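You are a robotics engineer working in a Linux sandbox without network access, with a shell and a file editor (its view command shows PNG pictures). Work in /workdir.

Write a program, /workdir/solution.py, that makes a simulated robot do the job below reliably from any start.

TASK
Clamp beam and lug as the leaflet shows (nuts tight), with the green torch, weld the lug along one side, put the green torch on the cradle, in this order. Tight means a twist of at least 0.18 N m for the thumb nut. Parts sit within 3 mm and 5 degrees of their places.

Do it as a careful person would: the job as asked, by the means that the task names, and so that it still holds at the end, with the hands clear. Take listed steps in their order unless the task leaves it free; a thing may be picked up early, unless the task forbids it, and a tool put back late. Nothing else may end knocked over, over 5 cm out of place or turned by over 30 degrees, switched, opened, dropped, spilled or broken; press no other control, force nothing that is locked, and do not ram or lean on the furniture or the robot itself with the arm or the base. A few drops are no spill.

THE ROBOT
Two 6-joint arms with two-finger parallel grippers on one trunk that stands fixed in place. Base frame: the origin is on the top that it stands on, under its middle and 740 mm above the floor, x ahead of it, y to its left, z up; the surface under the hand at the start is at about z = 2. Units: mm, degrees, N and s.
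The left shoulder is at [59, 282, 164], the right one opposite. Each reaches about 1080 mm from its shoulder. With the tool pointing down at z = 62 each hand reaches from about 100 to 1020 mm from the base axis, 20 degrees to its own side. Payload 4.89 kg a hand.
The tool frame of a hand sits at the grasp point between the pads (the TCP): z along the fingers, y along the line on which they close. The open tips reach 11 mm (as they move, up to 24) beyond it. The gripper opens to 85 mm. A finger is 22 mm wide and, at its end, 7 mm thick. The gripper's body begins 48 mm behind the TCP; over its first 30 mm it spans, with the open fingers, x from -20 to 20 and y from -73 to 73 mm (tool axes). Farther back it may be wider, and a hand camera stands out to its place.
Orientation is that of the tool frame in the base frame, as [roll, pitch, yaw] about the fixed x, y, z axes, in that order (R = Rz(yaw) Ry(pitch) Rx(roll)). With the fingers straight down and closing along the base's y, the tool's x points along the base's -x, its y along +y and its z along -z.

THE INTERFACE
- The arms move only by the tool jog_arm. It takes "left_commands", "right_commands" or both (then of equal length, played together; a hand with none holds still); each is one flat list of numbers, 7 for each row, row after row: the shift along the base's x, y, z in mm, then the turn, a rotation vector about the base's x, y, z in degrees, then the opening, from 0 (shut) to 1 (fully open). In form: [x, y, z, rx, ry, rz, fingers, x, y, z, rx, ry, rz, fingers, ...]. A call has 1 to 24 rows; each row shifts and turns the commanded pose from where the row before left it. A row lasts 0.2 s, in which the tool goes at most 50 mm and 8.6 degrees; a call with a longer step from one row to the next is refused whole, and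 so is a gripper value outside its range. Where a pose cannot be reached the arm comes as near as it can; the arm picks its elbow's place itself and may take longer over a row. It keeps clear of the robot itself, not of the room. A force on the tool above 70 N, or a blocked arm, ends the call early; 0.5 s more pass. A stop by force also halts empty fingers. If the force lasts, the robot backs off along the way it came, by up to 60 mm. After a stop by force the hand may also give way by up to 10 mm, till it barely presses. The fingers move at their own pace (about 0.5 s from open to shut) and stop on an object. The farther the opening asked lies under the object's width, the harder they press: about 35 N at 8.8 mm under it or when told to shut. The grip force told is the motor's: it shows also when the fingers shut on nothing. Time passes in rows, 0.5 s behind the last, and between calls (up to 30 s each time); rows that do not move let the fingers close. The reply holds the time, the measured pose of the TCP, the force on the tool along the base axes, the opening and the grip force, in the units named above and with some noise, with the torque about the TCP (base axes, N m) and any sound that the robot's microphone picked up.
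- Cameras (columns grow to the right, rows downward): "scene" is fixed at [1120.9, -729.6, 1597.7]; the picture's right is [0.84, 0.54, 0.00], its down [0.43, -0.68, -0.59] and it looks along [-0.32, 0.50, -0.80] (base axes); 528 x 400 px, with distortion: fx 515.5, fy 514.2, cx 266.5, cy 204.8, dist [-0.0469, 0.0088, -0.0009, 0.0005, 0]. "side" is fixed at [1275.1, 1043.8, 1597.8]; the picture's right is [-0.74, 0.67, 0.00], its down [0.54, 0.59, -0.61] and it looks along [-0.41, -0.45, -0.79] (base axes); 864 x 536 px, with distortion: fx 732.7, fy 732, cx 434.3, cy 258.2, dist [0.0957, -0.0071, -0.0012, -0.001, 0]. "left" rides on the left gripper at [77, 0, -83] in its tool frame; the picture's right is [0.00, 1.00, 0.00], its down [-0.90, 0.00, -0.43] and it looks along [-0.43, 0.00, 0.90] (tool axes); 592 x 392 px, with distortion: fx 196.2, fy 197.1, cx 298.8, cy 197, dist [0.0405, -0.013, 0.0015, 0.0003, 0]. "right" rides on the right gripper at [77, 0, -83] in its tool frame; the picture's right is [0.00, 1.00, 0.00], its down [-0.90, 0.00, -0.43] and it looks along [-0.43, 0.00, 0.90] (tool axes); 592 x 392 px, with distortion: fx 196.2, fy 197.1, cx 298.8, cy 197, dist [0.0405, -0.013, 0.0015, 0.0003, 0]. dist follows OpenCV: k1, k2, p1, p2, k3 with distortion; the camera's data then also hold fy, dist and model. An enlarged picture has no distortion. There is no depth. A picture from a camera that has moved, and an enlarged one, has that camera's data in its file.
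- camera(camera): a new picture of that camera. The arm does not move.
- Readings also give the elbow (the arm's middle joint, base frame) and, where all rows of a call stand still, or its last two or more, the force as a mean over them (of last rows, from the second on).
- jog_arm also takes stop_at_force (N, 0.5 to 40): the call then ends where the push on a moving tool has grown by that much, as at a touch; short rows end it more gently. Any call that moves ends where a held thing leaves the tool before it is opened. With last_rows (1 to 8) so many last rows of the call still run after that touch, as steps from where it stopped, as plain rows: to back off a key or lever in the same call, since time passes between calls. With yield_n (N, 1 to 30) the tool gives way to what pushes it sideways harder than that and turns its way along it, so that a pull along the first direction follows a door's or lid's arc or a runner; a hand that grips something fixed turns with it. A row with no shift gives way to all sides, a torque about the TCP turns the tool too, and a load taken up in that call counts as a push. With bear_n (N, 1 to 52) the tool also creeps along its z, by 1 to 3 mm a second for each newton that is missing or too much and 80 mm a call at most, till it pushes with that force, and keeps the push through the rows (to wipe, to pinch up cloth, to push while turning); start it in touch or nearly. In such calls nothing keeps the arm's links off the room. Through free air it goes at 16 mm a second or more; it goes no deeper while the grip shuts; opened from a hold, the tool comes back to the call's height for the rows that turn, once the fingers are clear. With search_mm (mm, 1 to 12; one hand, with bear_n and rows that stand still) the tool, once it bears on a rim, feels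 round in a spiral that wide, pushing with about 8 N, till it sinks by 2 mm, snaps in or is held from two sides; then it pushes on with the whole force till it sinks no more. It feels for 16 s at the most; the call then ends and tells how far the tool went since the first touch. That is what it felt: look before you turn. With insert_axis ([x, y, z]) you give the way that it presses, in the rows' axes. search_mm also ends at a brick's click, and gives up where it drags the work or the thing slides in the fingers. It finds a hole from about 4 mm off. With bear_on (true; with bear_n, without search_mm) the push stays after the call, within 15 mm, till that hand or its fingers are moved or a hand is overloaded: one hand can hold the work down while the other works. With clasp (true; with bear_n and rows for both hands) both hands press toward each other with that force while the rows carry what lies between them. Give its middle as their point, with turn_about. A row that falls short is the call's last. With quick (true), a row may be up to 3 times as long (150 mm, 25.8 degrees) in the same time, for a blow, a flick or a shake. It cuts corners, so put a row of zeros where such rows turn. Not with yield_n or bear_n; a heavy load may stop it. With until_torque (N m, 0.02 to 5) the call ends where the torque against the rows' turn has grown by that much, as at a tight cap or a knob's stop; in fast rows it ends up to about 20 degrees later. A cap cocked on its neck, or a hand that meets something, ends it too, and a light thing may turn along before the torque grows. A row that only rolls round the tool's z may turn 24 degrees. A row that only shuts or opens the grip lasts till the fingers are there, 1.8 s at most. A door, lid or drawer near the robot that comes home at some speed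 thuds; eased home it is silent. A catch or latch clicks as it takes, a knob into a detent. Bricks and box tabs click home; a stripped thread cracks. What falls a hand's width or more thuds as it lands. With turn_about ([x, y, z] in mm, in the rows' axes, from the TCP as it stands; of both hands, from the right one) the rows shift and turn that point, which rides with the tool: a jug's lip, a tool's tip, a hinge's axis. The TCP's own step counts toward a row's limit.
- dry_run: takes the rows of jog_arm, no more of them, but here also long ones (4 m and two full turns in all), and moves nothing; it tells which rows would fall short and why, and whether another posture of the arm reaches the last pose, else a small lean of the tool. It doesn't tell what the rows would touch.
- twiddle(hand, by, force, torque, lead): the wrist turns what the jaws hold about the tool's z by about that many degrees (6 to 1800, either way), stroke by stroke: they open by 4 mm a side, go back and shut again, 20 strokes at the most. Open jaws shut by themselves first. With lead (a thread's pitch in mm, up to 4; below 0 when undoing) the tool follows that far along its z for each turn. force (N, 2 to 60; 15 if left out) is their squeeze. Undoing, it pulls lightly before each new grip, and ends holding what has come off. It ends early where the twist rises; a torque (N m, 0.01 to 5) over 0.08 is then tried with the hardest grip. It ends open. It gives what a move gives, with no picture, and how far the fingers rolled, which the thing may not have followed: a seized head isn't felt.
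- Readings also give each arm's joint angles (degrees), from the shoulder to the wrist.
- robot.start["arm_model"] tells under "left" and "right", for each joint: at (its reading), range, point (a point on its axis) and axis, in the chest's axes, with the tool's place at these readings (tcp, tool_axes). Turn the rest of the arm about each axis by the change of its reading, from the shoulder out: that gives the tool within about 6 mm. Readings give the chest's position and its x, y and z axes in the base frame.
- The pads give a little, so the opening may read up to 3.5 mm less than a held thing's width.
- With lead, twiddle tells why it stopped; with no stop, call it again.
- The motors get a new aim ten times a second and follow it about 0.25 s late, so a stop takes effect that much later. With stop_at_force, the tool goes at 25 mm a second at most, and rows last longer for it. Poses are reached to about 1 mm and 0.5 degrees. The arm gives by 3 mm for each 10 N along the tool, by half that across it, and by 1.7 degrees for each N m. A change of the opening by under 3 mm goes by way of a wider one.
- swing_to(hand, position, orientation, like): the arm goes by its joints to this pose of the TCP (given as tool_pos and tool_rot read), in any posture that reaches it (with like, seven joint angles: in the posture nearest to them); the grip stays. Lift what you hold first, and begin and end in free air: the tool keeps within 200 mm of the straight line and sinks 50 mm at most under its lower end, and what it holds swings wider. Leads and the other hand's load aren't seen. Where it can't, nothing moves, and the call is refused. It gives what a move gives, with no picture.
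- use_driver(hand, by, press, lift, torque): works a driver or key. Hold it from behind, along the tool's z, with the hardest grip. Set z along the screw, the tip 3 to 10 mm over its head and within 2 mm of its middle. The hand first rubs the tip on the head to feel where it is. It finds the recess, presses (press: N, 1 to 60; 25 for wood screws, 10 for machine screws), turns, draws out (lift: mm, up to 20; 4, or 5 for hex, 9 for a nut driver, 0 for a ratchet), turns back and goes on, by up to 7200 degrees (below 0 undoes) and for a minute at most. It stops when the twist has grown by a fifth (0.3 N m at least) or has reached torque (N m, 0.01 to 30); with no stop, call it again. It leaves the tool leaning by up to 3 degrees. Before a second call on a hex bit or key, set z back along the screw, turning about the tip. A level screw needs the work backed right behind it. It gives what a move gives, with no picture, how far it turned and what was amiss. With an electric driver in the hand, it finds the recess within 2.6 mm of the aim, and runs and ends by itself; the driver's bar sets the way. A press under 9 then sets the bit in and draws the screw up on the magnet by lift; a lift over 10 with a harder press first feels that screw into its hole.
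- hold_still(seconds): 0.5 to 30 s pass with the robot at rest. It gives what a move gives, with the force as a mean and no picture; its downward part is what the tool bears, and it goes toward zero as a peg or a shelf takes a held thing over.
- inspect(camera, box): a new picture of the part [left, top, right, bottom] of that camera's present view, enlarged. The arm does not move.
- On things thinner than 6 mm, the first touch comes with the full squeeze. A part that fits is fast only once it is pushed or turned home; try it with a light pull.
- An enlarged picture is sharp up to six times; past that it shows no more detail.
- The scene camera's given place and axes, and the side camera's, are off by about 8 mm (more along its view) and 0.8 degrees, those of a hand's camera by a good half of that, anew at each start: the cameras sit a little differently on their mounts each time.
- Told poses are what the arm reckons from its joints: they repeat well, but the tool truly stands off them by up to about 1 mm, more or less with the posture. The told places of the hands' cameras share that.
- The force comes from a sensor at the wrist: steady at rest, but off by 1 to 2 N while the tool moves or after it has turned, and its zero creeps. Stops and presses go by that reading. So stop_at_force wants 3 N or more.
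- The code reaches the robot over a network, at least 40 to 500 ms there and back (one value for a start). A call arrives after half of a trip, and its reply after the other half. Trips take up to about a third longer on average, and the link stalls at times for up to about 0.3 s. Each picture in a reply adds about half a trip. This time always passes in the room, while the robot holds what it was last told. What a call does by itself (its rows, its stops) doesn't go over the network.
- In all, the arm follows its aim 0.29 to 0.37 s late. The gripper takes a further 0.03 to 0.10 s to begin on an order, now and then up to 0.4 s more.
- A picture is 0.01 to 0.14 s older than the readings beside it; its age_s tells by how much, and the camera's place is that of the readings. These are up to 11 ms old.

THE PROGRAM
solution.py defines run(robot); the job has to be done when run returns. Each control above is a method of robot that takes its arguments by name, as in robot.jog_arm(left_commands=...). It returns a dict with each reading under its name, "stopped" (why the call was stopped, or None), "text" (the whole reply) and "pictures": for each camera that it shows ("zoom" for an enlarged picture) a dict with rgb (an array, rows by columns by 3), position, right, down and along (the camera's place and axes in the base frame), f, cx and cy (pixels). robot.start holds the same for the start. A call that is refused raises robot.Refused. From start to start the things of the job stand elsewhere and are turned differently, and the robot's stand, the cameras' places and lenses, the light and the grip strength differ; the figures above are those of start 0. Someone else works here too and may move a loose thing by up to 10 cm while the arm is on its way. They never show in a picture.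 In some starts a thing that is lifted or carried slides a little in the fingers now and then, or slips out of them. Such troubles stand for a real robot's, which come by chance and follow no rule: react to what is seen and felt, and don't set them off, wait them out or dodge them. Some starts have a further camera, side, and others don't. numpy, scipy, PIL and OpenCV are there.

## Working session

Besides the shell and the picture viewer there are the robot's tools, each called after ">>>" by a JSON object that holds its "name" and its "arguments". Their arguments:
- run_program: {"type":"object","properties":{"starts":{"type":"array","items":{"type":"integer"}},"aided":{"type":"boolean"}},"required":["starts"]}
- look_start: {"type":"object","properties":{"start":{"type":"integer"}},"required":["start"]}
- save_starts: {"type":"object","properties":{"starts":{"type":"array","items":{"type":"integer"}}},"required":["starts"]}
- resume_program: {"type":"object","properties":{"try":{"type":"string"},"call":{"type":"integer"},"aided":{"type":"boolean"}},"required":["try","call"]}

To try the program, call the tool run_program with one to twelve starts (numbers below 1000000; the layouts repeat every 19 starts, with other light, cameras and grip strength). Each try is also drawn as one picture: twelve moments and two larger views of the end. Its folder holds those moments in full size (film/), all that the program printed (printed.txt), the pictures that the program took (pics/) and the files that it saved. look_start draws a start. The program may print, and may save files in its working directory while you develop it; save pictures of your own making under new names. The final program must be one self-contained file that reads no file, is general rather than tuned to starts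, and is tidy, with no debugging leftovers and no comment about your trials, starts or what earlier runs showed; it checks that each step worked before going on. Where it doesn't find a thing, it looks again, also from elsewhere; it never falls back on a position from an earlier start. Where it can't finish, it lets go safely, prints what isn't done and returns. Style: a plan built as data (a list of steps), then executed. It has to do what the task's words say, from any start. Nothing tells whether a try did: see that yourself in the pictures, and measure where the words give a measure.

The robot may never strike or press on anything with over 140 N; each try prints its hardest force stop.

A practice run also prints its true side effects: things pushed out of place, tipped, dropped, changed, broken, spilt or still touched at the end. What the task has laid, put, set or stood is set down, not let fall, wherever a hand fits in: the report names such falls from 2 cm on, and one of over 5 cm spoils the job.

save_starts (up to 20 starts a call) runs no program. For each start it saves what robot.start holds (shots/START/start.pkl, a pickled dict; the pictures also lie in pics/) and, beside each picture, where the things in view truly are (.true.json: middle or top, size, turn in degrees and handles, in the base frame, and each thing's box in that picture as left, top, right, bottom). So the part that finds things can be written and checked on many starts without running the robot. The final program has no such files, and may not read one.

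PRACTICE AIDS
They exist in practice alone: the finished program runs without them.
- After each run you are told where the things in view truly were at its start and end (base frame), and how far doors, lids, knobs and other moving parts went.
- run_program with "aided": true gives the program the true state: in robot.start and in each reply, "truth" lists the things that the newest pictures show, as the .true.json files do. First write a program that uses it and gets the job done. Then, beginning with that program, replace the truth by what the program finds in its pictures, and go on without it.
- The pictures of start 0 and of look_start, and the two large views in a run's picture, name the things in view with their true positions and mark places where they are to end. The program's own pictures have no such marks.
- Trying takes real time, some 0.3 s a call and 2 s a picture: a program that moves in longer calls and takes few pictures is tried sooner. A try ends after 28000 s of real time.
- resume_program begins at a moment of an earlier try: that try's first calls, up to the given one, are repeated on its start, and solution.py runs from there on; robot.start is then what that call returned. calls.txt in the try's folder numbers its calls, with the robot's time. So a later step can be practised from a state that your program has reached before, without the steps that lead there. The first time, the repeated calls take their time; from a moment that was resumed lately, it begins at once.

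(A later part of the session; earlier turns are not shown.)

View /workdir/dev/t.png

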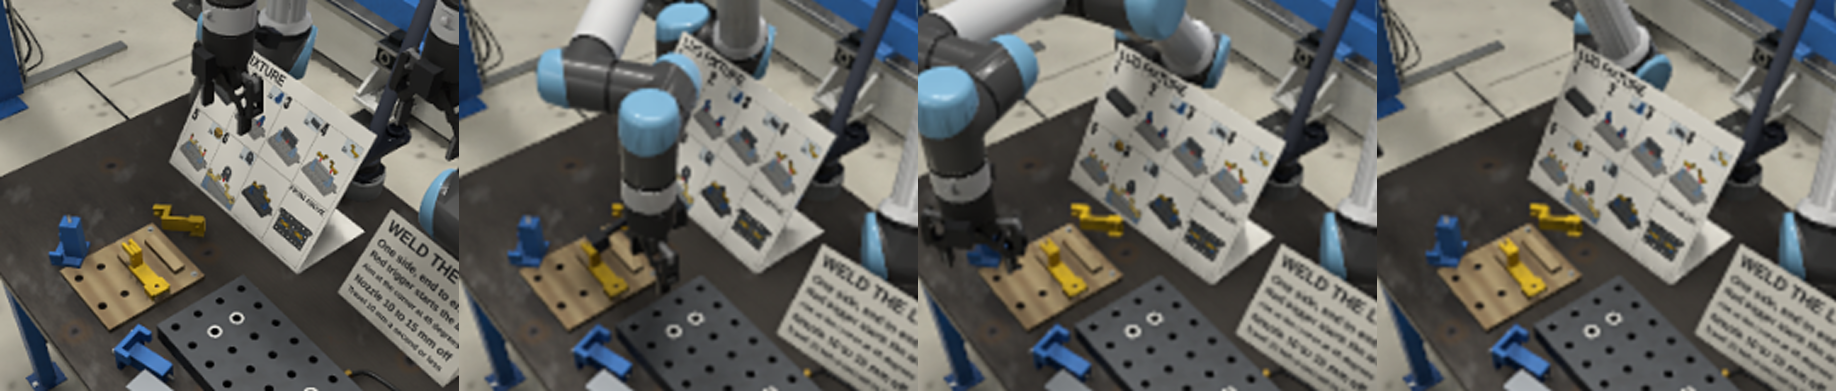

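View /workdir/dev/t1.png

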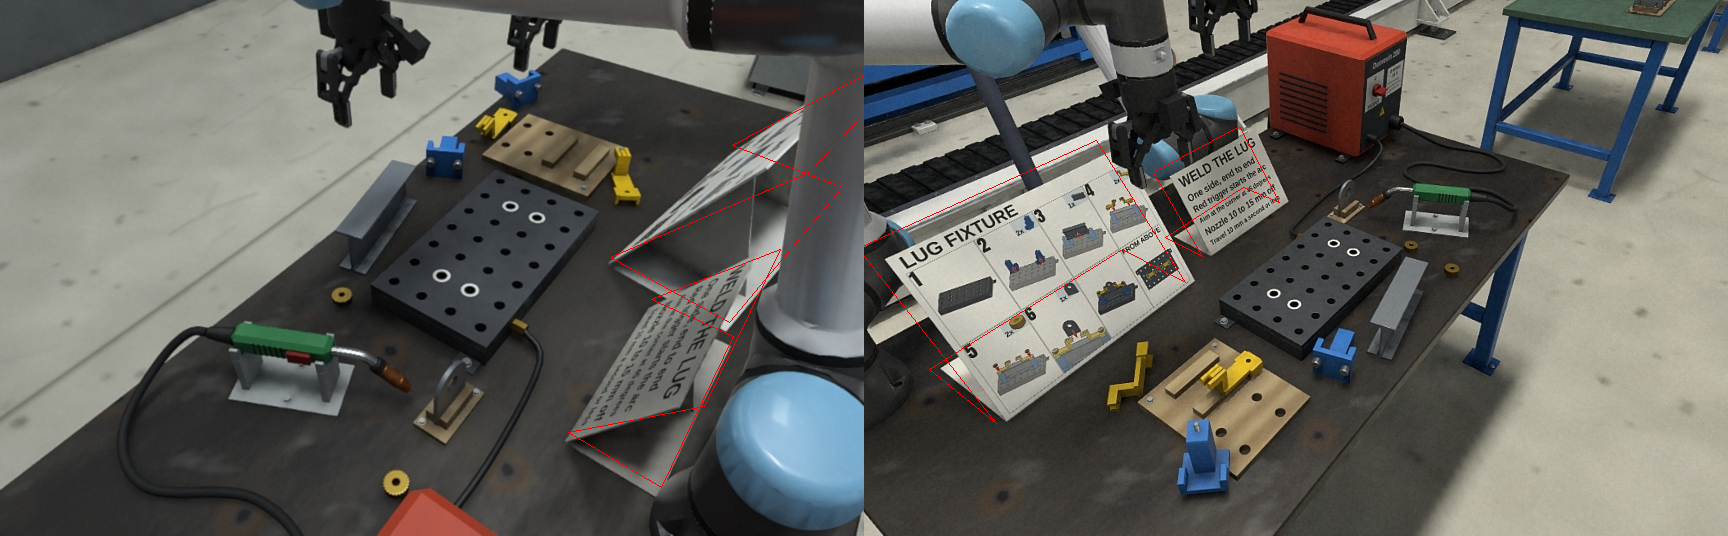

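```bash
mkdir -p /workdir/src && cd /workdir && cat > src/a_geometry.py <<'EOF'
import itertools
from dataclasses import dataclass, field

import cv2
import numpy as np
from scipy import fft, ndimage
from scipy.spatial import ConvexHull
from scipy.spatial.transform import Rotation

# ---------------------------------------------------------------- poses (mm, degrees)

X, Y, Z = np.eye(3)


class Trouble(Exception):
    """A step did not work out."""


def unit(v):
    v = np.asarray(v, float)
    return v / np.maximum(np.linalg.norm(v, axis=-1, keepdims=True), 1e-12)


def spin(rotvec):
    return Rotation.from_rotvec(np.asarray(rotvec, float), degrees=True).as_matrix()


def spin_of(matrix):
    return Rotation.from_matrix(matrix).as_rotvec(degrees=True)


def pose(position=(0, 0, 0), rotation=None):
    frame = np.eye(4)
    frame[:3, 3] = position
    if rotation is not None:
        frame[:3, :3] = rotation
    return frame


def inverse(frame):
    return pose(-frame[:3, :3].T @ frame[:3, 3], frame[:3, :3].T)


def apply(frame, points):
    return np.asarray(points, float) @ frame[:3, :3].T + frame[:3, 3]


def shifted(frame, shift):
    return pose(frame[:3, 3] + shift, frame[:3, :3])


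def gap(a, b):
    """Distance and angle between two poses."""
    return np.linalg.norm(a[:3, 3] - b[:3, 3]), np.linalg.norm(spin_of(a[:3, :3] @ b[:3, :3].T))


def blend(a, b, share):
    turn = spin(share * spin_of(b[:3, :3] @ a[:3, :3].T))
    return pose(a[:3, 3] + share * (b[:3, 3] - a[:3, 3]), turn @ a[:3, :3])


def angle_between(a, b):
    return np.degrees(np.arccos(np.clip(unit(a) @ unit(b), -1, 1)))


def heading(frame):
    return np.degrees(np.arctan2(frame[1, 0], frame[0, 0]))


def wrap(angle):
    return (angle + 180) % 360 - 180


# ---------------------------------------------------------------- solids


def box(x0, x1, y0, y1, z0, z1):
    return np.array(list(itertools.product((x0, x1), (y0, y1), (z0, z1))), float)


def prism(x0, x1, section):
    return np.array([(x, y, z) for x in (x0, x1) for y, z in section], float)


def both_sides(piece):
    return [piece, piece * [1, -1, 1]]


def circle(centre, radius, axis=Z, count=24):
    a = unit(np.cross(axis, Y if abs(axis[1]) < 0.9 else X))
    turn = (np.arange(count)[:, None] + 0.5) * 2 * np.pi / count
    return np.asarray(centre, float) + radius * (np.cos(turn) * a + np.sin(turn) * np.cross(axis, a))


def turned(origin, profile, axis=Z):
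    """A round piece from (place along the axis, radius) pairs."""
    return np.vstack([circle(np.add(origin, at * axis), radius, axis) for at, radius in profile])


class Solid:
    """A union of convex pieces, with sample points along the edges that a camera can see.

    rims are further circles drawn on its faces, as (centre, radius, normal of the face).
    """

    def __init__(self, pieces, rims=(), spacing=2.5):
        self.pieces = pieces
        self.corners = np.vstack(pieces)
        self.middle = (self.corners.min(0) + self.corners.max(0)) / 2
        self.radius = np.linalg.norm(self.corners - self.middle, axis=1).max()
        hulls = [ConvexHull(piece) for piece in pieces]
        planes = [h.equations[np.unique(h.equations.round(4) + 0.0, axis=0, return_index=True)[1]] for h in hulls]
        self.first_plane = np.cumsum([0] + [len(p) for p in planes[:-1]])
        self.planes = np.vstack(planes)
        samples = np.array([s for hull in hulls for s in self._edge_samples(hull, spacing)])
        samples = list(samples[self._is_crease(samples)])
        for centre, radius, normal in rims:
            for point in circle(centre, radius, normal, 16):
                samples.append([point, unit(np.cross(normal, point - centre)), normal, normal])
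        self.points, self.tangents, self.face_a, self.face_b = np.array(samples, float).transpose(1, 0, 2)
        bend = np.sum(self.face_a * self.face_b, axis=1)
        self.rounded = (bend > 0.9) & (bend < 0.99999)

    @staticmethod
    def _edge_samples(hull, spacing):
        for face, neighbours in enumerate(hull.neighbors):
            for k, other in enumerate(neighbours):
                normals = hull.equations[[face, other], :3]
                if other < face or normals[0] @ normals[1] > 0.9999:
                    continue
                a, b = hull.points[np.delete(hull.simplices[face], k)]
                count = max(1, int(round(np.linalg.norm(b - a) / spacing)))
                for share in (np.arange(count) + 0.5) / count:
                    yield [a + share * (b - a), unit(b - a), *normals]

    def _is_crease(self, samples):
        """False for edges that are buried in, or flush with, another piece."""
        points, tangents, normals = samples[:, 0], samples[:, 1], samples[:, 2]
        filled = 0
        for turn in (np.arange(16) + 0.25) * np.pi / 8:
            around = np.cos(turn) * normals + np.sin(turn) * np.cross(tangents, normals)
            filled = filled + (self.distance(points + 0.2 * around) < 0)
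        rounded = np.sum(normals * samples[:, 3], axis=1) > 0.9
        return (filled < 15) & ((filled != 8) | rounded)

    def distance(self, points):
        """A lower bound of the distance to the solid; below zero inside it."""
        heights = points @ self.planes[:, :3].T + self.planes[:, 3]
        return np.maximum.reduceat(heights, self.first_plane, axis=1).min(1)

    def hides(self, eye, points, grown=-0.15):
        """Which of the points lie behind the solid, seen from the eye."""
        height = self.planes[:, :3] @ eye + self.planes[:, 3] - grown
        slope = (points - eye) @ self.planes[:, :3].T
        slope[np.abs(slope) < 1e-9] = 1e-9
        crossing = -height / slope
        enters = np.maximum.reduceat(np.where(slope < 0, crossing, 0), self.first_plane, axis=1)
        leaves = np.minimum.reduceat(np.where(slope > 0, crossing, 1), self.first_plane, axis=1)
        return (np.maximum(enters, 0) < np.minimum(leaves, 1)).any(1)
EOF
cat > src/c_vision.py <<'EOF'


# ---------------------------------------------------------------- fitting solids to pictures

FREE = (30, 30, 30, 30, 30, 30)
STANDING = (30, 30, 0.5, 0.2, 0.2, 30)


@dataclass(eq=False)
class Thing:
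    name: str
    solid: Solid
    pose: np.ndarray

    @property
    def middle(self):
        return apply(self.pose, self.solid.middle)

    def at(self, frame):
        return Thing(self.name, self.solid, frame)


class View:
    """A picture without distortion. The pose's axes are the picture's right, down and along."""

    def __init__(self, camera, picture, mount=np.eye(4)):
        self.camera = camera
        self.rgb = np.ascontiguousarray(picture["rgb"])
        self.size = np.array(self.rgb.shape[1::-1])
        self.focal = picture["f"]
        self.centre = np.array([picture["cx"], picture["cy"]])
        axes = np.array([picture["right"], picture["down"], picture["along"]]).T
        self.told = pose(picture["position"], Rotation.from_matrix(axes).as_matrix())
        self.pose = self.told @ mount
        self.tone = cv2.GaussianBlur(np.sqrt(self.rgb.astype(np.float32) + 12) * 16, (0, 0), 0.8)
        self.grain = max(0.3, float(np.median(np.linalg.norm(self.tone[:, 2:] - self.tone[:, :-2], axis=2))) / 2)
        self.screens = []

    def project(self, points):
        local = apply(inverse(self.pose), points)
        depth = np.maximum(local[..., 2], 1e-3)
        return self.centre + self.focal * local[..., :2] / depth[..., None], depth

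    def contains(self, pixels, border=2):
        return np.all((pixels >= border) & (pixels <= self.size - 1 - border), axis=-1)

    def ray(self, pixel):
        return unit(self.pose[:3, :3] @ np.append((pixel - self.centre) / self.focal, 1))

    def unhidden(self, points, things, grown=1.0):
        """Which of the points are not behind one of the things or the robot."""
        eye = self.pose[:3, 3]
        seen = np.ones(len(points), bool)
        rays = unit(points - eye)
        for thing in [*things, *self.screens]:
            to = thing.middle - eye
            near = seen & (to @ to - (rays @ to) ** 2 < (thing.solid.radius + grown) ** 2)
            if near.any():
                back = inverse(thing.pose)
                seen[near] = ~thing.solid.hides(apply(back, eye), apply(back, points[near]), grown)
        return seen

    def visible_edges(self, thing, others=()):
        """Indices of the edge samples of a thing that show in the picture."""
        solid = thing.solid
        eye = apply(inverse(thing.pose), self.pose[:3, 3])
        sight = unit(eye - solid.points)
        a, b = np.sum(sight * solid.face_a, axis=1), np.sum(sight * solid.face_b, axis=1)
        facing = np.where(solid.rounded, a * b <= 0, np.maximum(a, b) > 0.05)
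        world = apply(thing.pose, solid.points)
        index = np.flatnonzero(facing & self.contains(self.project(world)[0], 4))
        index = index[~solid.hides(eye, solid.points[index])]
        return index[self.unhidden(world[index], [t for t in others if t is not thing])]

    def match_edges(self, thing, index, reach):
        """Looks up to reach mm across each edge sample for the edge in the picture.

        Gives the samples' places, the directions in which they must move, by how many mm,
        how clear each edge is (0 to 1), and the size of a pixel there.
        """
        points = apply(thing.pose, thing.solid.points[index])
        tangents = thing.solid.tangents[index] @ thing.pose[:3, :3].T
        pixels, depth = self.project(points)
        ways = np.cross(points - self.pose[:3, 3], tangents)
        ways /= np.maximum(np.linalg.norm(ways @ self.pose[:3, :2], axis=1, keepdims=True), 1e-9)
        across = ways @ self.pose[:3, :2]
        along = across[:, ::-1] * [1, -1]
        pixel_size = depth / self.focal
        span = np.clip(reach / pixel_size, 2, 40)
        steps = np.arange(-int(span.max()) - 2, int(span.max()) + 3)
        lines = (pixels[:, None] + steps[:, None] * across[:, None]).astype(np.float32)
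        strips = [cv2.remap(self.tone, lines + np.float32(side * along[:, None]), None, cv2.INTER_LINEAR,
                            borderMode=cv2.BORDER_REPLICATE) for side in (-1.5, 0, 1.5)]
        profile = sum(strips) / 3
        step = np.linalg.norm(profile[:, 2:] - profile[:, :-2], axis=2) / 2
        skew = np.linalg.norm(strips[2] - strips[0], axis=2)[:, 2:-2] / 3
        left, here, right = step[:, :-2], step[:, 1:-1], step[:, 2:]
        strength = np.maximum(here - 1.5 * skew - 0.8 * self.grain, 0) * ((here >= left) & (here > right))
        clarity = strength / (strength + 2.0)
        offsets = steps[2:-2] / span[:, None]
        best = np.argmax(clarity * np.maximum(1 - 0.6 * offsets ** 2, 0), axis=1)
        pick = np.arange(len(best)), best
        peak = (left[pick] - right[pick]) / np.minimum(2 * (left[pick] + right[pick] - 2 * here[pick]), -1e-6)
        misses = (steps[2:-2][best] + np.clip(peak, -0.5, 0.5)) * pixel_size
        return points, ways, misses, clarity[pick], pixel_size


def nudged(frame, twist):
    return frame @ pose(twist[:3], spin(twist[3:]))


def twist_between(a, b):
    step = inverse(a) @ b
    return np.append(step[:3, 3], spin_of(step[:3, :3]))


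def leverage(frame, points, ways):
    """How far points move along ways for each mm and degree that the frame moves in its own axes."""
    local = ways @ frame[:3, :3]
    return np.hstack([local, np.radians(np.cross(apply(inverse(frame), points), local))])


def fit(views, loose, fixed=(), others=(), reaches=(6, 4, 2.5, 1.5, 1, 1), view_play=None, mount_play=None):
    """Moves things, and cameras if they have play, till the things' edges lie on those in the pictures.

    loose maps each thing that may move to its play: three lengths and three angles in its own axes.
    fixed things serve as landmarks, others only hide. mount_play is shared by all the views.
    """
    movers = dict(loose)
    if view_play is not None:
        movers.update({view: view_play for view in views})
    mount = Thing("mount", None, np.eye(4))
    if mount_play is not None:
        movers[mount] = mount_play
    column = {mover: slice(6 * k, 6 * k + 6) for k, mover in enumerate(movers)}
    expected = {mover: mover.pose for mover in movers}
    stiffness = 1 / np.concatenate([np.asarray(play, float) for play in movers.values()]) ** 2
    shown = [*loose, *fixed]
    blockers = list(dict.fromkeys([*shown, *others]))
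    for reach in reaches:
        rows, misses, weights, scales = [], [], [], []
        for view, thing in itertools.product(views, shown):
            index = view.visible_edges(thing, blockers)
            if len(index) < 4:
                continue
            points, ways, miss, clarity, pixel_size = view.match_edges(thing, index, reach)
            row = np.zeros((len(index), len(stiffness)))
            for mover, frame, sign in ((thing, thing.pose, 1), (view, view.pose, -1), (mount, view.pose, -1)):
                if mover in column:
                    row[:, column[mover]] = sign * leverage(frame, points, ways)
            rows.append(row)
            misses.append(miss)
            weights.append(clarity ** 2 / (0.3 ** 2 + pixel_size ** 2))
            scales.append(np.maximum(0.3 * reach, 0.7 * pixel_size))
        if not rows:
            break
        rows, misses, weights, scales = map(np.concatenate, (rows, misses, weights, scales))
        strain = np.concatenate([twist_between(expected[mover], mover.pose) for mover in movers])
        step = np.zeros(len(stiffness))
        for slack in (3, 2, 1.4, 1, 1):
            trust = weights / (1 + ((misses - rows @ step) / (slack * scales)) ** 2) ** 2
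            step = np.linalg.solve((rows.T * trust) @ rows + np.diag(stiffness),
                                   rows.T @ (trust * misses) - stiffness * strain)
        for mover in movers:
            mover.pose = nudged(mover.pose, step[column[mover]])
        if mount_play is not None:
            for view in views:
                view.pose = nudged(view.pose, step[column[mount]])
                expected[view] = nudged(expected.get(view, view.pose), step[column[mount]])
    return mount.pose


def support(views, thing, others=(), tolerance=0.8):
    """The share of a thing's visible edges that the pictures bear out, and how many samples show."""
    borne, count = 0.0, 0
    for view in views:
        index = view.visible_edges(thing, others)
        if len(index):
            _, _, miss, clarity, pixel_size = view.match_edges(thing, index, tolerance)
            borne += np.sum(np.minimum(2 * clarity, 1) * (np.abs(miss) < np.maximum(tolerance, 1.1 * pixel_size)))
            count += len(index)
    return borne / (count + 10), count
EOF
cat > dev/dv.py <<'EOF'
import pickle,sys,glob,time
for f in ('a_geometry','c_vision'): exec(open(f'/workdir/src/{f}.py').read())
exec(open('/workdir/dev/draw.py').read())
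EOF
cat > dev/draw.py <<'EOF'
np.set_printoptions(precision=2,suppress=True,linewidth=160)
def draw(v,things,others=(),sc=1,label=''):
    im=cv2.resize(v.rgb[...,::-1],None,fx=sc,fy=sc,interpolation=cv2.INTER_CUBIC).copy()
    for t in things:
        i=v.visible_edges(t,[*things,*others])
        if not len(i): continue
        px,_=v.project(apply(t.pose,t.solid.points[i]))
        _,_,m,c,ps=v.match_edges(t,i,0.8)
        for p,ok in zip(px,(np.abs(m)<np.maximum(0.8,1.1*ps))&(c>0.25)):
            cv2.circle(im,tuple((((p+0.5)*sc-0.5)*16).round().astype(int)),14,(0,255,0) if ok else (0,0,255),-1,cv2.LINE_AA,4)
    cv2.putText(im,label,(4,14),0,0.5,(255,0,255),1)
    return im
def sheet(ims,cols=3,out='/workdir/dev/t.png',sc=1):
    H=min(i.shape[0] for i in ims); W=int(H*1.51)
    o=[]
    for i in ims:
        k=min(H/i.shape[0],W/i.shape[1])*sc
        if abs(k-1)>0.02: i=cv2.resize(i,None,fx=k,fy=k,interpolation=cv2.INTER_AREA)
        c=np.zeros((int(H*sc),int(W*sc),3),np.uint8); i=i[:c.shape[0],:c.shape[1]]; c[:i.shape[0],:i.shape[1]]=i; o.append(c)
    while len(o)%cols: o.append(o[0]*0)
    cv2.imwrite(out,np.vstack([np.hstack(o[i:i+cols]) for i in range(0,len(o),cols)]))
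def tri(obs):
    A=np.zeros((3,3));b=np.zeros(3)
    for v,p in obs:
        d=v.ray(np.array(p,float)); M=np.eye(3)-np.outer(d,d); A+=M;b+=M@v.pose[:3,3]
    return np.linalg.solve(A,b)
def onz(v,p,z):
    d=v.ray(np.array(p,float)); return v.pose[:3,3]+d*(z-v.pose[2,3])/d[2]
EOF
cat > dev/cal.py <<'EOF'
exec(open('/workdir/dev/dv.py').read())
L=pickle.load(open('runs/004_start15/log.pkl','rb'))
holes=[(x,y,0) for x in range(-150,151,50) for y in (-75,-25,25,75)]
PL=Solid([box(-175,175,-100,100,-35,0)],[(h,8,Z) for h in holes]+[((x,y,0),12.5,Z) for x in(-100,100) for y in (-25,25)],6)
ims=[]
M={}
for side in ('right','left'):
    V=[View(side,e['pic']) for e in L if e['tag']=='plate' and e['side']==side]
    best=None
    for z in (30,35,40):
      for y in (230,240,250):
        t=Thing('p',PL,pose([500,y,z],spin(90*Z))); fit(V,{t:FREE},reaches=(12,8,6))
        s=support(V,t,tolerance=4)[0]
        if best is None or s>best[0]: best=(s,t)
    t=best[1]; print(best[0],t.pose[:3,3])
    m=fit(V,{t:(30,30,30,.05,.05,30)},reaches=(10,8,6,4,2.5),mount_play=(5,5,5,.6,.6,.6))
    m=m@fit(V,{t:(30,30,30,.05,.05,30)},reaches=(3,2,1,1),mount_play=(5,5,5,.6,.6,.6),view_play=(.4,.4,.4,.08,.08,.08))
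    print(side,twist_between(np.eye(4),m),t.pose[:3,3],heading(t.pose),support(V,t))
    for v in V: print('  ',twist_between(v.told@m,v.pose))
    ims+=[draw(v,[t]) for v in V[:3]]
    M[side]=m
pickle.dump(M,open('dev/m4.pkl','wb'))
sheet(ims)
EOF
time python3 dev/cal.py
```

```text
0.97103566 [489.18 250.21  34.58]
right [ 0.11  1.34 -0.79  0.17 -0.25  0.27] [489.42 250.16  35.41] 89.9865047362861 (np.float32(0.9171902), 3489)
   [-0.01  0.03  0.1  -0.01 -0.01  0.01]
   [ 0.02  0.02  0.06 -0.02  0.01  0.  ]
   [ 0.06  0.   -0.14  0.02  0.01 -0.  ]
   [-0.03  0.01  0.03  0.   -0.02 -0.01]
   [ 0.1  -0.08  0.03 -0.    0.02 -0.  ]
   [-0.07 -0.11  0.34  0.   -0.02 -0.  ]
   [-0.02  0.04 -0.07 -0.   -0.    0.02]
   [-0.05  0.09 -0.34  0.01 -0.   -0.01]
0.71580696 [492.01 249.62  44.97]
left [-0.44  0.05 -3.83  0.01 -0.61 -0.06] [489.37 249.89  45.9 ] 90.00110587337966 (np.float32(0.9386994), 3663)
   [-0.02  0.02 -0.1   0.01 -0.01  0.02]
   [-0.03  0.05 -0.04  0.01  0.02 -0.01]
   [0.07 0.03 0.05 0.02 0.03 0.04]
   [-0.    0.02  0.07  0.    0.02  0.01]
   [-0.03  0.06 -0.07 -0.01 -0.01 -0.02]
   [-0.06  0.02 -0.06  0.01 -0.03 -0.02]
   [ 0.03 -0.15  0.09 -0.01  0.01 -0.  ]
   [ 0.04 -0.05  0.07 -0.04 -0.02 -0.02]
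real	0m3.630s
user	0m3.829s
sys	0m0.268s
```

View /workdir/dev/t.png

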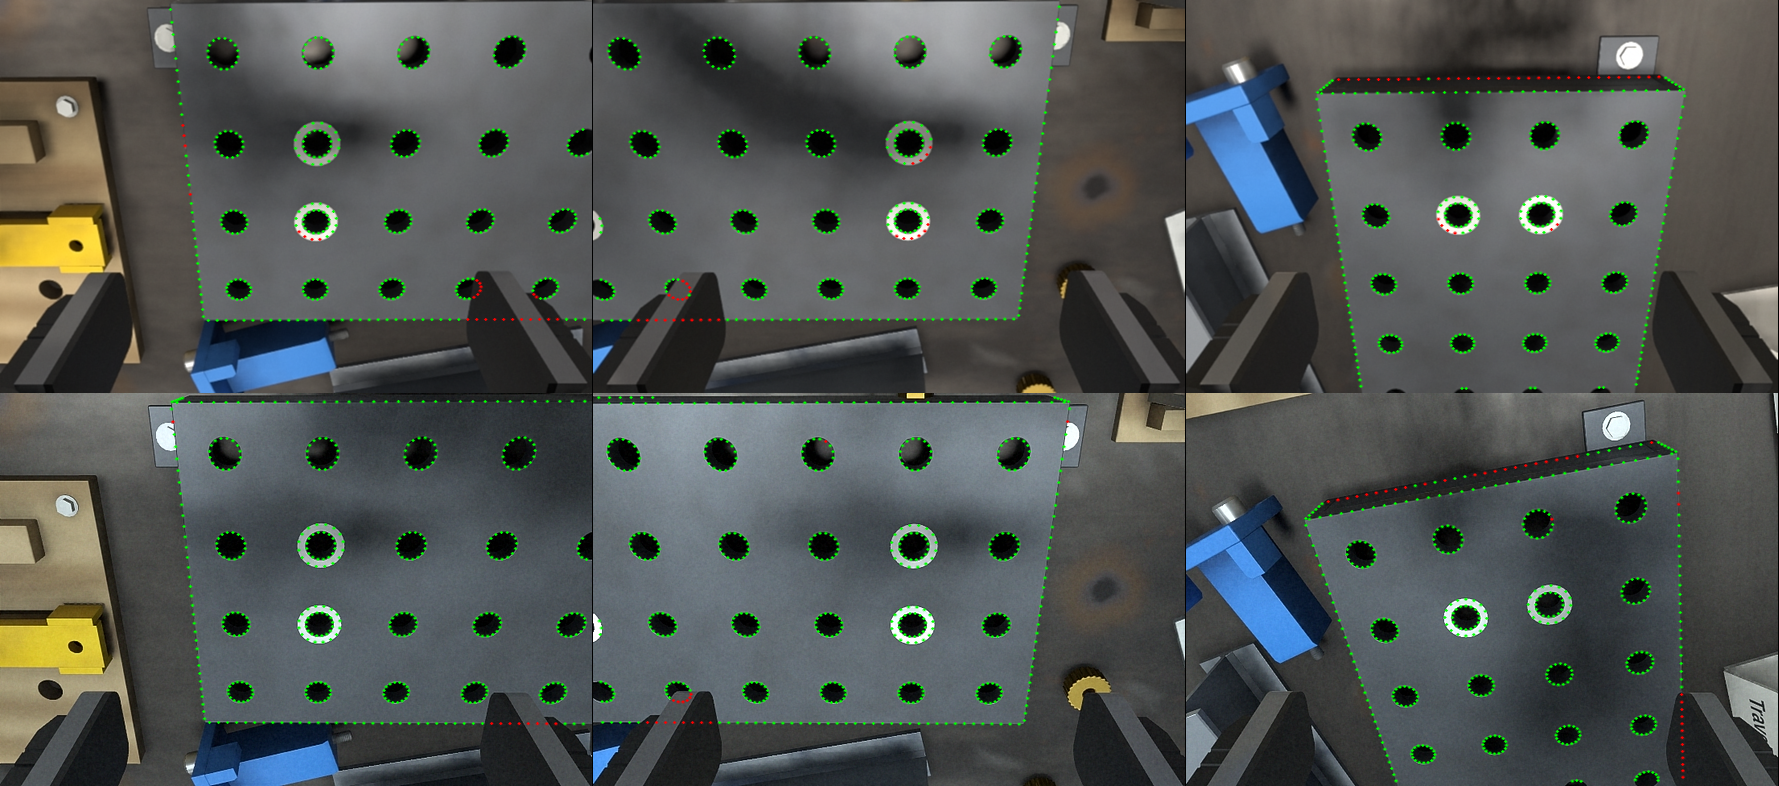

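```bash
cd /workdir && cat > dev/pfit.py <<'EOF'
from scipy.spatial import cKDTree
def pfit(build,P,groups,fixedp=(),reaches=(4,3,2,1.5,1,1,.8,.8),vp=(.3,.3,.3,.05,.05,.05)):
    """groups: list of (views, thing, play, others)"""
    P=dict(P); keys=[k for k in P if k not in fixedp]
    for reach in reaches:
        S=build(**P); D=[]
        for k in keys:
            S2=build(**{**P,k:P[k]+0.02})
            f=lambda s:np.c_[s.points,5*np.abs(s.tangents),3*(s.face_a+s.face_b)]
            d,j=cKDTree(f(S2)).query(f(S)); dd=S2.points[j]-S.points
            dd-=S.tangents*np.sum(dd*S.tangents,1,keepdims=True); dd/=0.02; dd[np.linalg.norm(dd,axis=1)>4]=0; D.append(dd)
        D=np.array(D); rows=[];ms=[];ws=[]
        n=len(keys)+6*len(groups); pri=[1/3.**2]*len(keys)
        for g,(V,t,play,oth) in enumerate(groups):
            t.solid=S; pri+=list(1/np.array(play)**2)
            keep=[v.pose for v in V]
            fit(V,{t:play},others=oth,reaches=(reach,reach),view_play=vp)
            for v in V:
                i=v.visible_edges(t,oth)
                if len(i)<4: continue
                p,w,m,c,ps=v.match_edges(t,i,reach)
                r=np.zeros((len(i),n)); r[:,:len(keys)]=np.einsum('kij,ij->ik',D[:,i],w@t.pose[:3,:3])
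                r[:,len(keys)+6*g:][:,:6]=leverage(t.pose,p,w); rows.append(r);ms.append(m);ws.append(c**2/(.1+ps**2))
            if reach!=reaches[-1]:
                for v,k in zip(V,keep): v.pose=k
        rows,ms,ws=map(np.concatenate,(rows,ms,ws)); st=np.zeros(n)
        for sl in (3,2,1,1):
            tr=ws/(1+((ms-rows@st)/(sl*.35*reach))**2)**2; H=(rows.T*tr)@rows+np.diag(pri); st=np.linalg.solve(H,rows.T@(tr*ms))
        for k,s in zip(keys,st): P[k]+=s
        for g,(V,t,play,oth) in enumerate(groups): t.pose=nudged(t.pose,st[len(keys)+6*g:][:6])
    sd=np.sqrt(np.diag(np.linalg.inv(H)))
    print(' '.join(f'{k}={P[k]:.2f}({s:.2f})' for k,s in zip(keys,sd)))
    for V,t,play,oth in groups:
        t.solid=build(**P); print('  ',t.name,t.pose[:3,3],'mid',t.middle,'yaw %.2f tilt %.2f'%(heading(t.pose),angle_between(t.pose[:3,2],Z)),support(V,t,oth))
    return P
EOF
cat > dev/mod1.py <<'EOF'
exec(open('/workdir/dev/dv.py').read()); exec(open('/workdir/dev/pfit.py').read())
L=pickle.load(open('runs/004_start15/log.pkl','rb'))
holes=[(x,y,0) for x in range(-150,151,50) for y in (-75,-25,25,75)]
def plate(a=175,b=100,h=40,r=8,rr=13): return Solid([box(-a,a,-b,b,-h,0)],[(h,r,Z) for h in holes]+[((x,y,0.2),rr,Z) for x in(-100,100) for y in (-25,25)],6)
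M={}
for side,idx in (('right',list(range(15))),('left',list(range(36,47))+[59,60])):
    V=[View(side,L[i]['pic']) for i in idx]
    pl=Thing('p',plate(),pose([490,250,40],spin(90*Z)))
    m=fit(V,{pl:(30,30,.1,.05,.05,30)},reaches=(8,6,4,2.5),mount_play=(5,5,5,.6,.6,.6))
    m=m@fit(V,{pl:(30,30,30,.05,.05,30)},reaches=(3,2,1,1,1),mount_play=(5,5,5,.6,.6,.6),view_play=(.3,.3,.3,.05,.05,.05))
    print(side,twist_between(np.eye(4),m),pl.pose[:3,3],heading(pl.pose),support(V,pl))
    print(np.array([twist_between(v.told@m,v.pose) for v in V]).std(0))
    M[side]=m
    pfit(plate,dict(a=175,b=100,h=40,r=8,rr=13),[(V,pl,FREE,[])],reaches=(1.5,1))
pickle.dump(M,open('dev/m4.pkl','wb'))
VV=lambda tag:[View(e['side'],e['pic'],M[e['side']]) for e in L if e['tag']==tag]
def shoe(xb,xf,w,t,px0,px1,pw,h,pc,cx,ci,ch,cc,pr,pl,sx,sr,sh):
    return Solid([box(xb,xf,-w,w,0,t),np.vstack([box(px0,px1,-pw,pw,t-1,h-pc),box(px0,px1-pc,-pw,pw,h-pc,h)]),
      *both_sides(prism(cx,xf,[(ci,t-1),(w,t-1),(w,ch),(ci+cc,ch),(ci,ch-cc)])),
      *both_sides(turned((0,25,0),[(1,pr),(-pl+1.5,pr),(-pl,pr-1.5)])),turned((sx,0,0),[(h-1,sr),(sh-1,sr),(sh,sr-1)])])
P=dict(xb=-33,xf=26,w=34,t=10,px0=-33.3,px1=-1,pw=15,h=90,pc=2,cx=0,ci=24,ch=30,cc=2,pr=7.6,pl=10,sx=-17,sr=3.9,sh=106)
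S=shoe(**P)
def put(S,c,R): return pose(np.array(c)-R@S.middle,R)
a=Thing('lying',S,put(S,[640,121,30],spin(-73*Z)@spin(-90*Y))); b=Thing('up',S,put(S,[615,-190,59],spin(131*Z)@spin(-3*Y)))
Va,Vb=VV('shoe_l'),VV('shoe_u')
pfit(shoe,P,[(Va,a,FREE,[pl]),(Vb,b,FREE,[])])
print(a.pose,b.pose)
ims=[draw(Va[i],[a],[pl]) for i in (0,3,5)]+[draw(Vb[i],[b]) for i in (4,)]
def strap(x0,x1,w,t,s0,s1,si,so,sz0,sz1,r0,r1,rw,h0,h1,hx0,hx1,hw,sl,hc,mx,hr):
    return Solid([box(x0,x1,-w,w,0,t),*both_sides(box(s0,s1,si,so,sz0,sz1)),box(r0,r1,-rw,rw,t-1,h0+1),
       *both_sides(prism(hx0,hx1,[(sl,h0),(hw,h0),(hw,h1),(sl+hc,h1),(sl,h1-hc)])),box(hx0,mx,-sl-.1,sl+.1,h0,h1)],[((0,0,t),hr,Z),((0,0,0),hr,-Z)])
P=dict(x0=-16,x1=74,w=15.5,t=8,s0=-15,s1=14,si=15.6,so=20.5,sz0=-10,sz1=7,r0=61,r1=73,rw=11,h0=34,h1=48,hx0=61.3,hx1=98,hw=11.3,sl=3.5,hc=2,mx=85,hr=4.5)
S=strap(**P)
a=Thing('side',S,put(S,[387,-138,17],spin(134*Z)@spin(-90*X))); b=Thing('up',S,put(S,[535,-44,47],spin(90*Z)))
Va,Vb=VV('strap_s'),VV('strap_u')
best=[]
for sg in (90,-90):
    a=Thing('side',S,put(S,[387,-138,17],spin(134*Z)@spin(sg*X))); fit(Va,{a:FREE}); best.append((support(Va,a)[0],sg,a))
a=max(best)[2]
pfit(strap,P,[(Va,a,FREE,[pl]),(Vb,b,FREE,[])])
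print(a.pose)
ims+=[draw(Va[i],[a],[pl]) for i in (0,3)]+[draw(Vb[i],[b]) for i in (0,3,5)]
sheet(ims)
EOF
time python3 dev/mod1.py
```

```text
right [ 0.1   3.64 -5.83  0.15 -0.24  0.22] [489.4  250.18  41.05] 90.02577019333596 (np.float32(0.9549968), 4193)
[0.05 0.07 0.14 0.01 0.01 0.01]
a=174.80(0.05) b=99.86(0.03) h=41.64(0.18) r=7.91(0.02) rr=13.17(0.05)
   p [489.45 250.14  41.23] mid [489.43 250.14  20.41] yaw 90.03 tilt 0.05 (np.float32(0.9568557), 4189)
left [-0.49 -2.27  0.74 -0.04 -0.6  -0.08] [489.51 249.88  41.1 ] 90.02671373300085 (np.float32(0.9558642), 5247)
[0.06 0.08 0.12 0.02 0.01 0.01]
a=174.84(0.04) b=99.83(0.03) h=42.13(0.26) r=8.11(0.01) rr=13.03(0.04)
   p [489.55 249.88  41.25] mid [489.52 249.88  20.18] yaw 90.03 tilt 0.08 (np.float32(0.9609725), 5248)
xb=-35.51(0.16) xf=23.88(0.11) w=34.01(0.03) t=9.78(0.06) px0=-35.53(0.18) px1=-1.06(0.13) pw=15.02(0.03) h=89.69(0.16) pc=-0.22(0.19) cx=-0.60(0.16) ci=23.69(0.05) ch=29.85(0.07) cc=2.21(0.12) pr=7.85(0.05) pl=11.04(0.07) sx=-15.20(0.20) sr=1.06(0.09) sh=105.79(0.12)
   lying [652.9   76.38  35.02] mid [639.07 121.69  29.21] yaw -4.32 tilt 89.97 (np.float32(0.8223006), 3142)
   up [ 609.28 -181.56   13.32] mid [ 616.69 -192.45   59.19] yaw 131.38 tilt 9.10 (np.float32(0.25608632), 3195)
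[[  0.     0.96  -0.29 652.9 ]
 [ -0.     0.29   0.96  76.38]
 [  1.    -0.     0.    35.02]
 [  0.     0.     0.     1.  ]] [[  -0.65   -0.75    0.08  609.28]
 [   0.74   -0.66   -0.14 -181.56]
 [   0.15   -0.03    0.99   13.32]
 [   0.      0.      0.      1.  ]]
x0=-15.95(0.58) x1=71.21(0.46) w=15.42(0.03) t=7.82(0.06) s0=-13.21(0.66) s1=10.07(0.44) si=15.07(0.17) so=21.07(0.13) sz0=-10.71(0.25) sz1=8.16(0.18) r0=61.92(0.55) r1=71.88(0.69) rw=13.68(0.13) h0=34.99(0.22) h1=46.37(0.16) hx0=59.72(0.40) hx1=98.70(0.51) hw=12.90(0.06) sl=7.13(0.25) hc=1.53(0.34) mx=85.02(0.40) hr=4.08(0.20)
   side [ 431.04 -156.51   15.34] mid [ 389.51 -139.21   17.73] yaw 134.07 tilt 92.96 (np.float32(0.27430248), 1036)
   up [534.58 -85.21  27.19] mid [534.58 -43.83  45.02] yaw 90.08 tilt 0.16 (np.float32(0.31466928), 2940)
[[  -0.69   -0.02   -0.72  431.04]
 [   0.72    0.09   -0.69 -156.51]
 [   0.08   -1.     -0.05   15.34]
 [   0.      0.      0.      1.  ]]
real	0m15.032s
user	0m24.582s
sys	0m0.418s
```

View /workdir/dev/t.png

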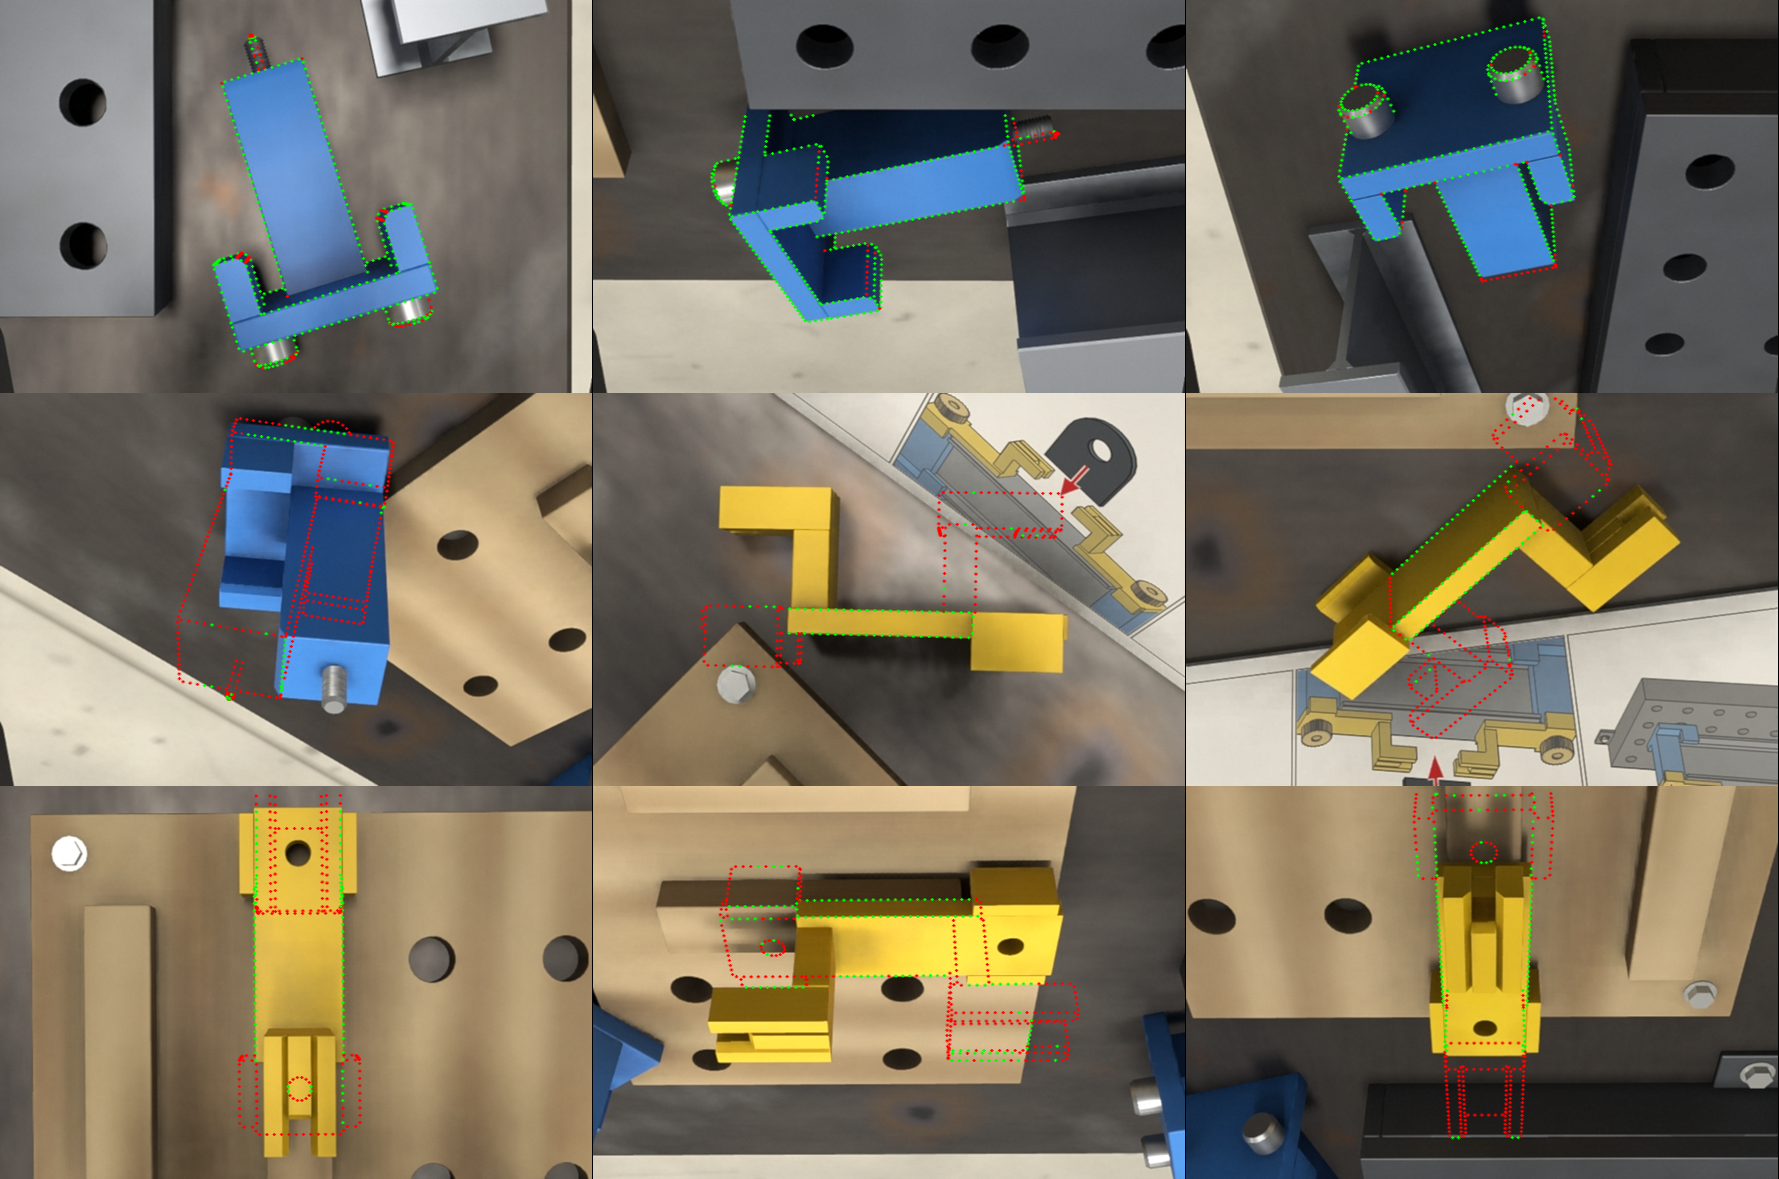

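```bash
cd /workdir && sed -i 's/spin(131\*Z)@spin(-3\*Y)/spin(311*Z)@spin(-3*Y)/; s/spin(134\*Z)/spin(314*Z)/g; s/\[535,-44,47\],spin(90\*Z)/[535,-44,47],spin(-90*Z)/; s/P=dict(xb=-33,xf=26,w=34,t=10,px0=-33.3,px1=-1,pw=15,h=90,pc=2,cx=0,ci=24,ch=30,cc=2,pr=7.6,pl=10,sx=-17,sr=3.9,sh=106)/P=dict(xb=-35.6,xf=24,w=34,t=10,px0=-35.3,px1=-1,pw=15,h=89,pc=3,cx=-0.5,ci=23.7,ch=30,cc=3,pr=7.8,pl=11,sx=-19,sr=3.9,sh=105)/' dev/mod1.py && cat >> dev/mod1.py <<'EOF'
ims=[ims[i] for i in (1,3,4,6)]
def beam(l,w,h,t,tw): return Solid([box(-l,l,-w,w,0,t),box(-l,l,-w,w,h-t,h),box(-l,l,-tw,tw,1,h-1)],spacing=4)
P=dict(l=100,w=23,h=80,t=5.2,tw=1.9); V=VV('beam'); t=Thing('beam',None,pose([673,266,0],spin(102*Z))); pfit(beam,P,[(V,t,FREE,[pl])]); ims.append(draw(V[1],[t]))
def nut(r,z0,h,hr): return Solid([turned((0,0,0),[(z0,r),(h,r)]),turned((0,0,0),[(0,8),(z0+1,8)])],[((0,0,h),hr,Z)])
P=dict(r=14.2,z0=4,h=17,hr=4.5); V=VV('nut'); t=Thing('nut',None,pose([584,476,0])); pfit(nut,P,[(V,t,(9,9,9,.1,.1,.1),[pl])],fixedp=['h']); ims.append(draw(V[2],[t]))
def lug(w,t,h,hr,hz):
    arc=[(w*np.cos(a),s*t,h-w+w*np.sin(a)) for a in np.linspace(0,np.pi,17) for s in (-1,1)]
    return Solid([np.vstack([arc,box(-w,w,-t,t,0,1)])],[((0,t,hz),hr,Y),((0,-t,hz),hr,-Y)])
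def holder(a,b,h,l,i,o,hh): return Solid([box(-a,a,-b,b,0,h),*both_sides(box(-l,l,i,o,h-1,hh))])
V=VV('lug')[:3]; t=Thing('lug',lug(32,3,82,10,50),pose([390,510,8],spin(90*Z))); ho=Thing('holder',None,pose([390,510,-.7],spin(90*Z)))
pfit(holder,dict(a=45,b=25,h=8,l=30,i=3.5,o=16,hh=24),[(V,ho,(9,9,.1,.1,.1,9),[t])])
pfit(lug,dict(w=32,t=3,h=82,hr=10,hz=50),[(V,t,(9,9,9,1,.1,9),[ho])],fixedp=['h']); ims.append(draw(V[2],[t,ho]))
V=VV('strap_u')+VV('shoe_u')+VV('strap_s')
print('board',tri([(V[0],(31,30)),(V[2],(1404-1184,0))]),onz(V[0],(31,30),12),onz(V[1],(678-592,326),12),onz(V[1],(1158-592,323),12),onz(V[0],(432,173),12),onz(V[0],(85,120),27),onz(V[1],(766-592,293),27))
def board(a,b,h,r0,r1,rw,rl,rh,h0,h1,hy,hr): return Solid([box(-a,a,-b,b,0,h),box(r0-rw,r0+rw,-rl,rl,1,rh),box(r1-rw,r1+rw,-rl,rl,1,rh)],[((x,y,h),hr,Z) for x in (h0,h1) for y in (-hy,hy)],5)
t=Thing('board',None,pose([550,-76,-.7])); pfit(board,dict(a=110,b=90,h=14,r0=-78,r1=-15,rw=12,rl=53,rh=28,h0=35,h1=85,hy=42.5,hr=8.5),[(V,t,(30,30,.1,.1,.1,9),[b])],reaches=(12,10,8,6,4,3,2,1,1)); ims.append(draw(V[1],[t],[b]))
sheet(ims,4)
EOF
time python3 dev/mod1.py | tail -n +9
```

```text
xb=-35.75(0.12) xf=23.92(0.10) w=33.98(0.02) t=9.57(0.06) px0=-35.68(0.11) px1=-1.02(0.11) pw=14.94(0.02) h=89.90(0.06) pc=1.85(0.08) cx=-0.62(0.12) ci=23.68(0.04) ch=29.73(0.06) cc=2.02(0.07) pr=7.86(0.05) pl=11.10(0.07) sx=-19.94(0.13) sr=3.94(0.04) sh=104.71(0.07)
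   lying [652.92  76.49  35.12] mid [639.24 121.25  29.24] yaw -33.60 tilt 89.95 (np.float32(0.8665727), 3162)
   up [ 618.5  -191.75   11.88] mid [ 614.68 -190.06   58.87] yaw -48.85 tilt 3.37 (np.float32(0.90896803), 3132)
[[  0.     0.96  -0.29 652.92]
 [ -0.     0.29   0.96  76.49]
 [  1.    -0.     0.    35.12]
 [  0.     0.     0.     1.  ]] [[   0.66    0.75    0.    618.5 ]
 [  -0.75    0.66   -0.06 -191.75]
 [  -0.05    0.04    1.     11.88]
 [   0.      0.      0.      1.  ]]
x0=-16.02(0.09) x1=72.94(0.11) w=15.43(0.03) t=7.77(0.06) s0=-14.01(0.10) s1=14.07(0.10) si=15.93(0.05) so=20.48(0.04) sz0=-10.20(0.09) sz1=7.85(0.08) r0=61.10(0.10) r1=72.97(0.10) rw=10.74(0.07) h0=34.15(0.08) h1=48.00(0.07) hx0=61.08(0.10) hx1=98.01(0.10) hw=10.99(0.04) sl=3.44(0.04) hc=1.96(0.06) mx=85.17(0.15) hr=4.42(0.05)
   side [372.05 -95.51  21.73] mid [ 386.85 -137.91   17.15] yaw -45.91 tilt 93.31 (np.float32(0.88924515), 1046)
   up [534.61  -2.84  27.49] mid [534.66 -43.83  46.4 ] yaw -89.97 tilt 0.08 (np.float32(0.9401983), 3055)
[[  0.69   0.02  -0.72 372.05]
 [ -0.72  -0.1   -0.69 -95.51]
 [ -0.08   0.99  -0.06  21.73]
 [  0.     0.     0.     1.  ]]
l=100.29(0.06) w=22.92(0.03) h=78.92(0.16) t=4.31(0.10) tw=1.90(0.10)
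   beam [672.54 266.06  -0.14] mid [672.58 266.06  39.32] yaw 102.14 tilt 0.06 (np.float32(0.93521124), 1394)
r=14.75(0.05) z0=0.65(0.20) hr=4.39(0.08)
   nut [583.75 475.4   -0.98] mid [583.74 475.43   7.52] yaw 0.18 tilt 0.21 (np.float32(0.74154156), 478)
a=44.95(0.05) b=24.96(0.04) h=7.23(0.13) l=29.93(0.08) i=5.70(0.07) o=15.98(0.07) hh=25.67(0.15)
   holder [389.58 509.98  -0.56] mid [389.6  509.98  12.27] yaw 90.08 tilt 0.09 (np.float32(0.93103564), 675)
w=31.95(0.11) t=2.94(0.04) hr=11.13(0.20) hz=53.18(0.30)
   lug [389.66 510.01   7.12] mid [389.69 510.06  48.12] yaw 89.99 tilt 0.08 (np.float32(0.8683807), 399)
board [454.46   5.6   73.39] [434.68  14.59  12.  ] [ 434.9  -166.51   12.  ] [ 655.9  -165.93   12.  ] [584.79 -39.76  12.  ] [458.19 -20.33  27.  ] [ 481.43 -124.03   27.  ]
a=110.00(0.03) b=90.01(0.03) h=13.30(0.10) r0=-75.18(0.05) r1=-10.01(0.08) rw=11.86(0.03) rl=49.84(0.08) rh=26.99(0.11) h0=40.00(0.08) h1=89.99(0.10) hy=35.02(0.07) hr=8.50(0.04)
   board [544.51 -74.76  -0.24] mid [544.54 -74.76  13.26] yaw 0.04 tilt 0.13 (np.float32(0.72517467), 2695)
real	0m24.149s
user	0m38.256s
sys	0m0.440s
```

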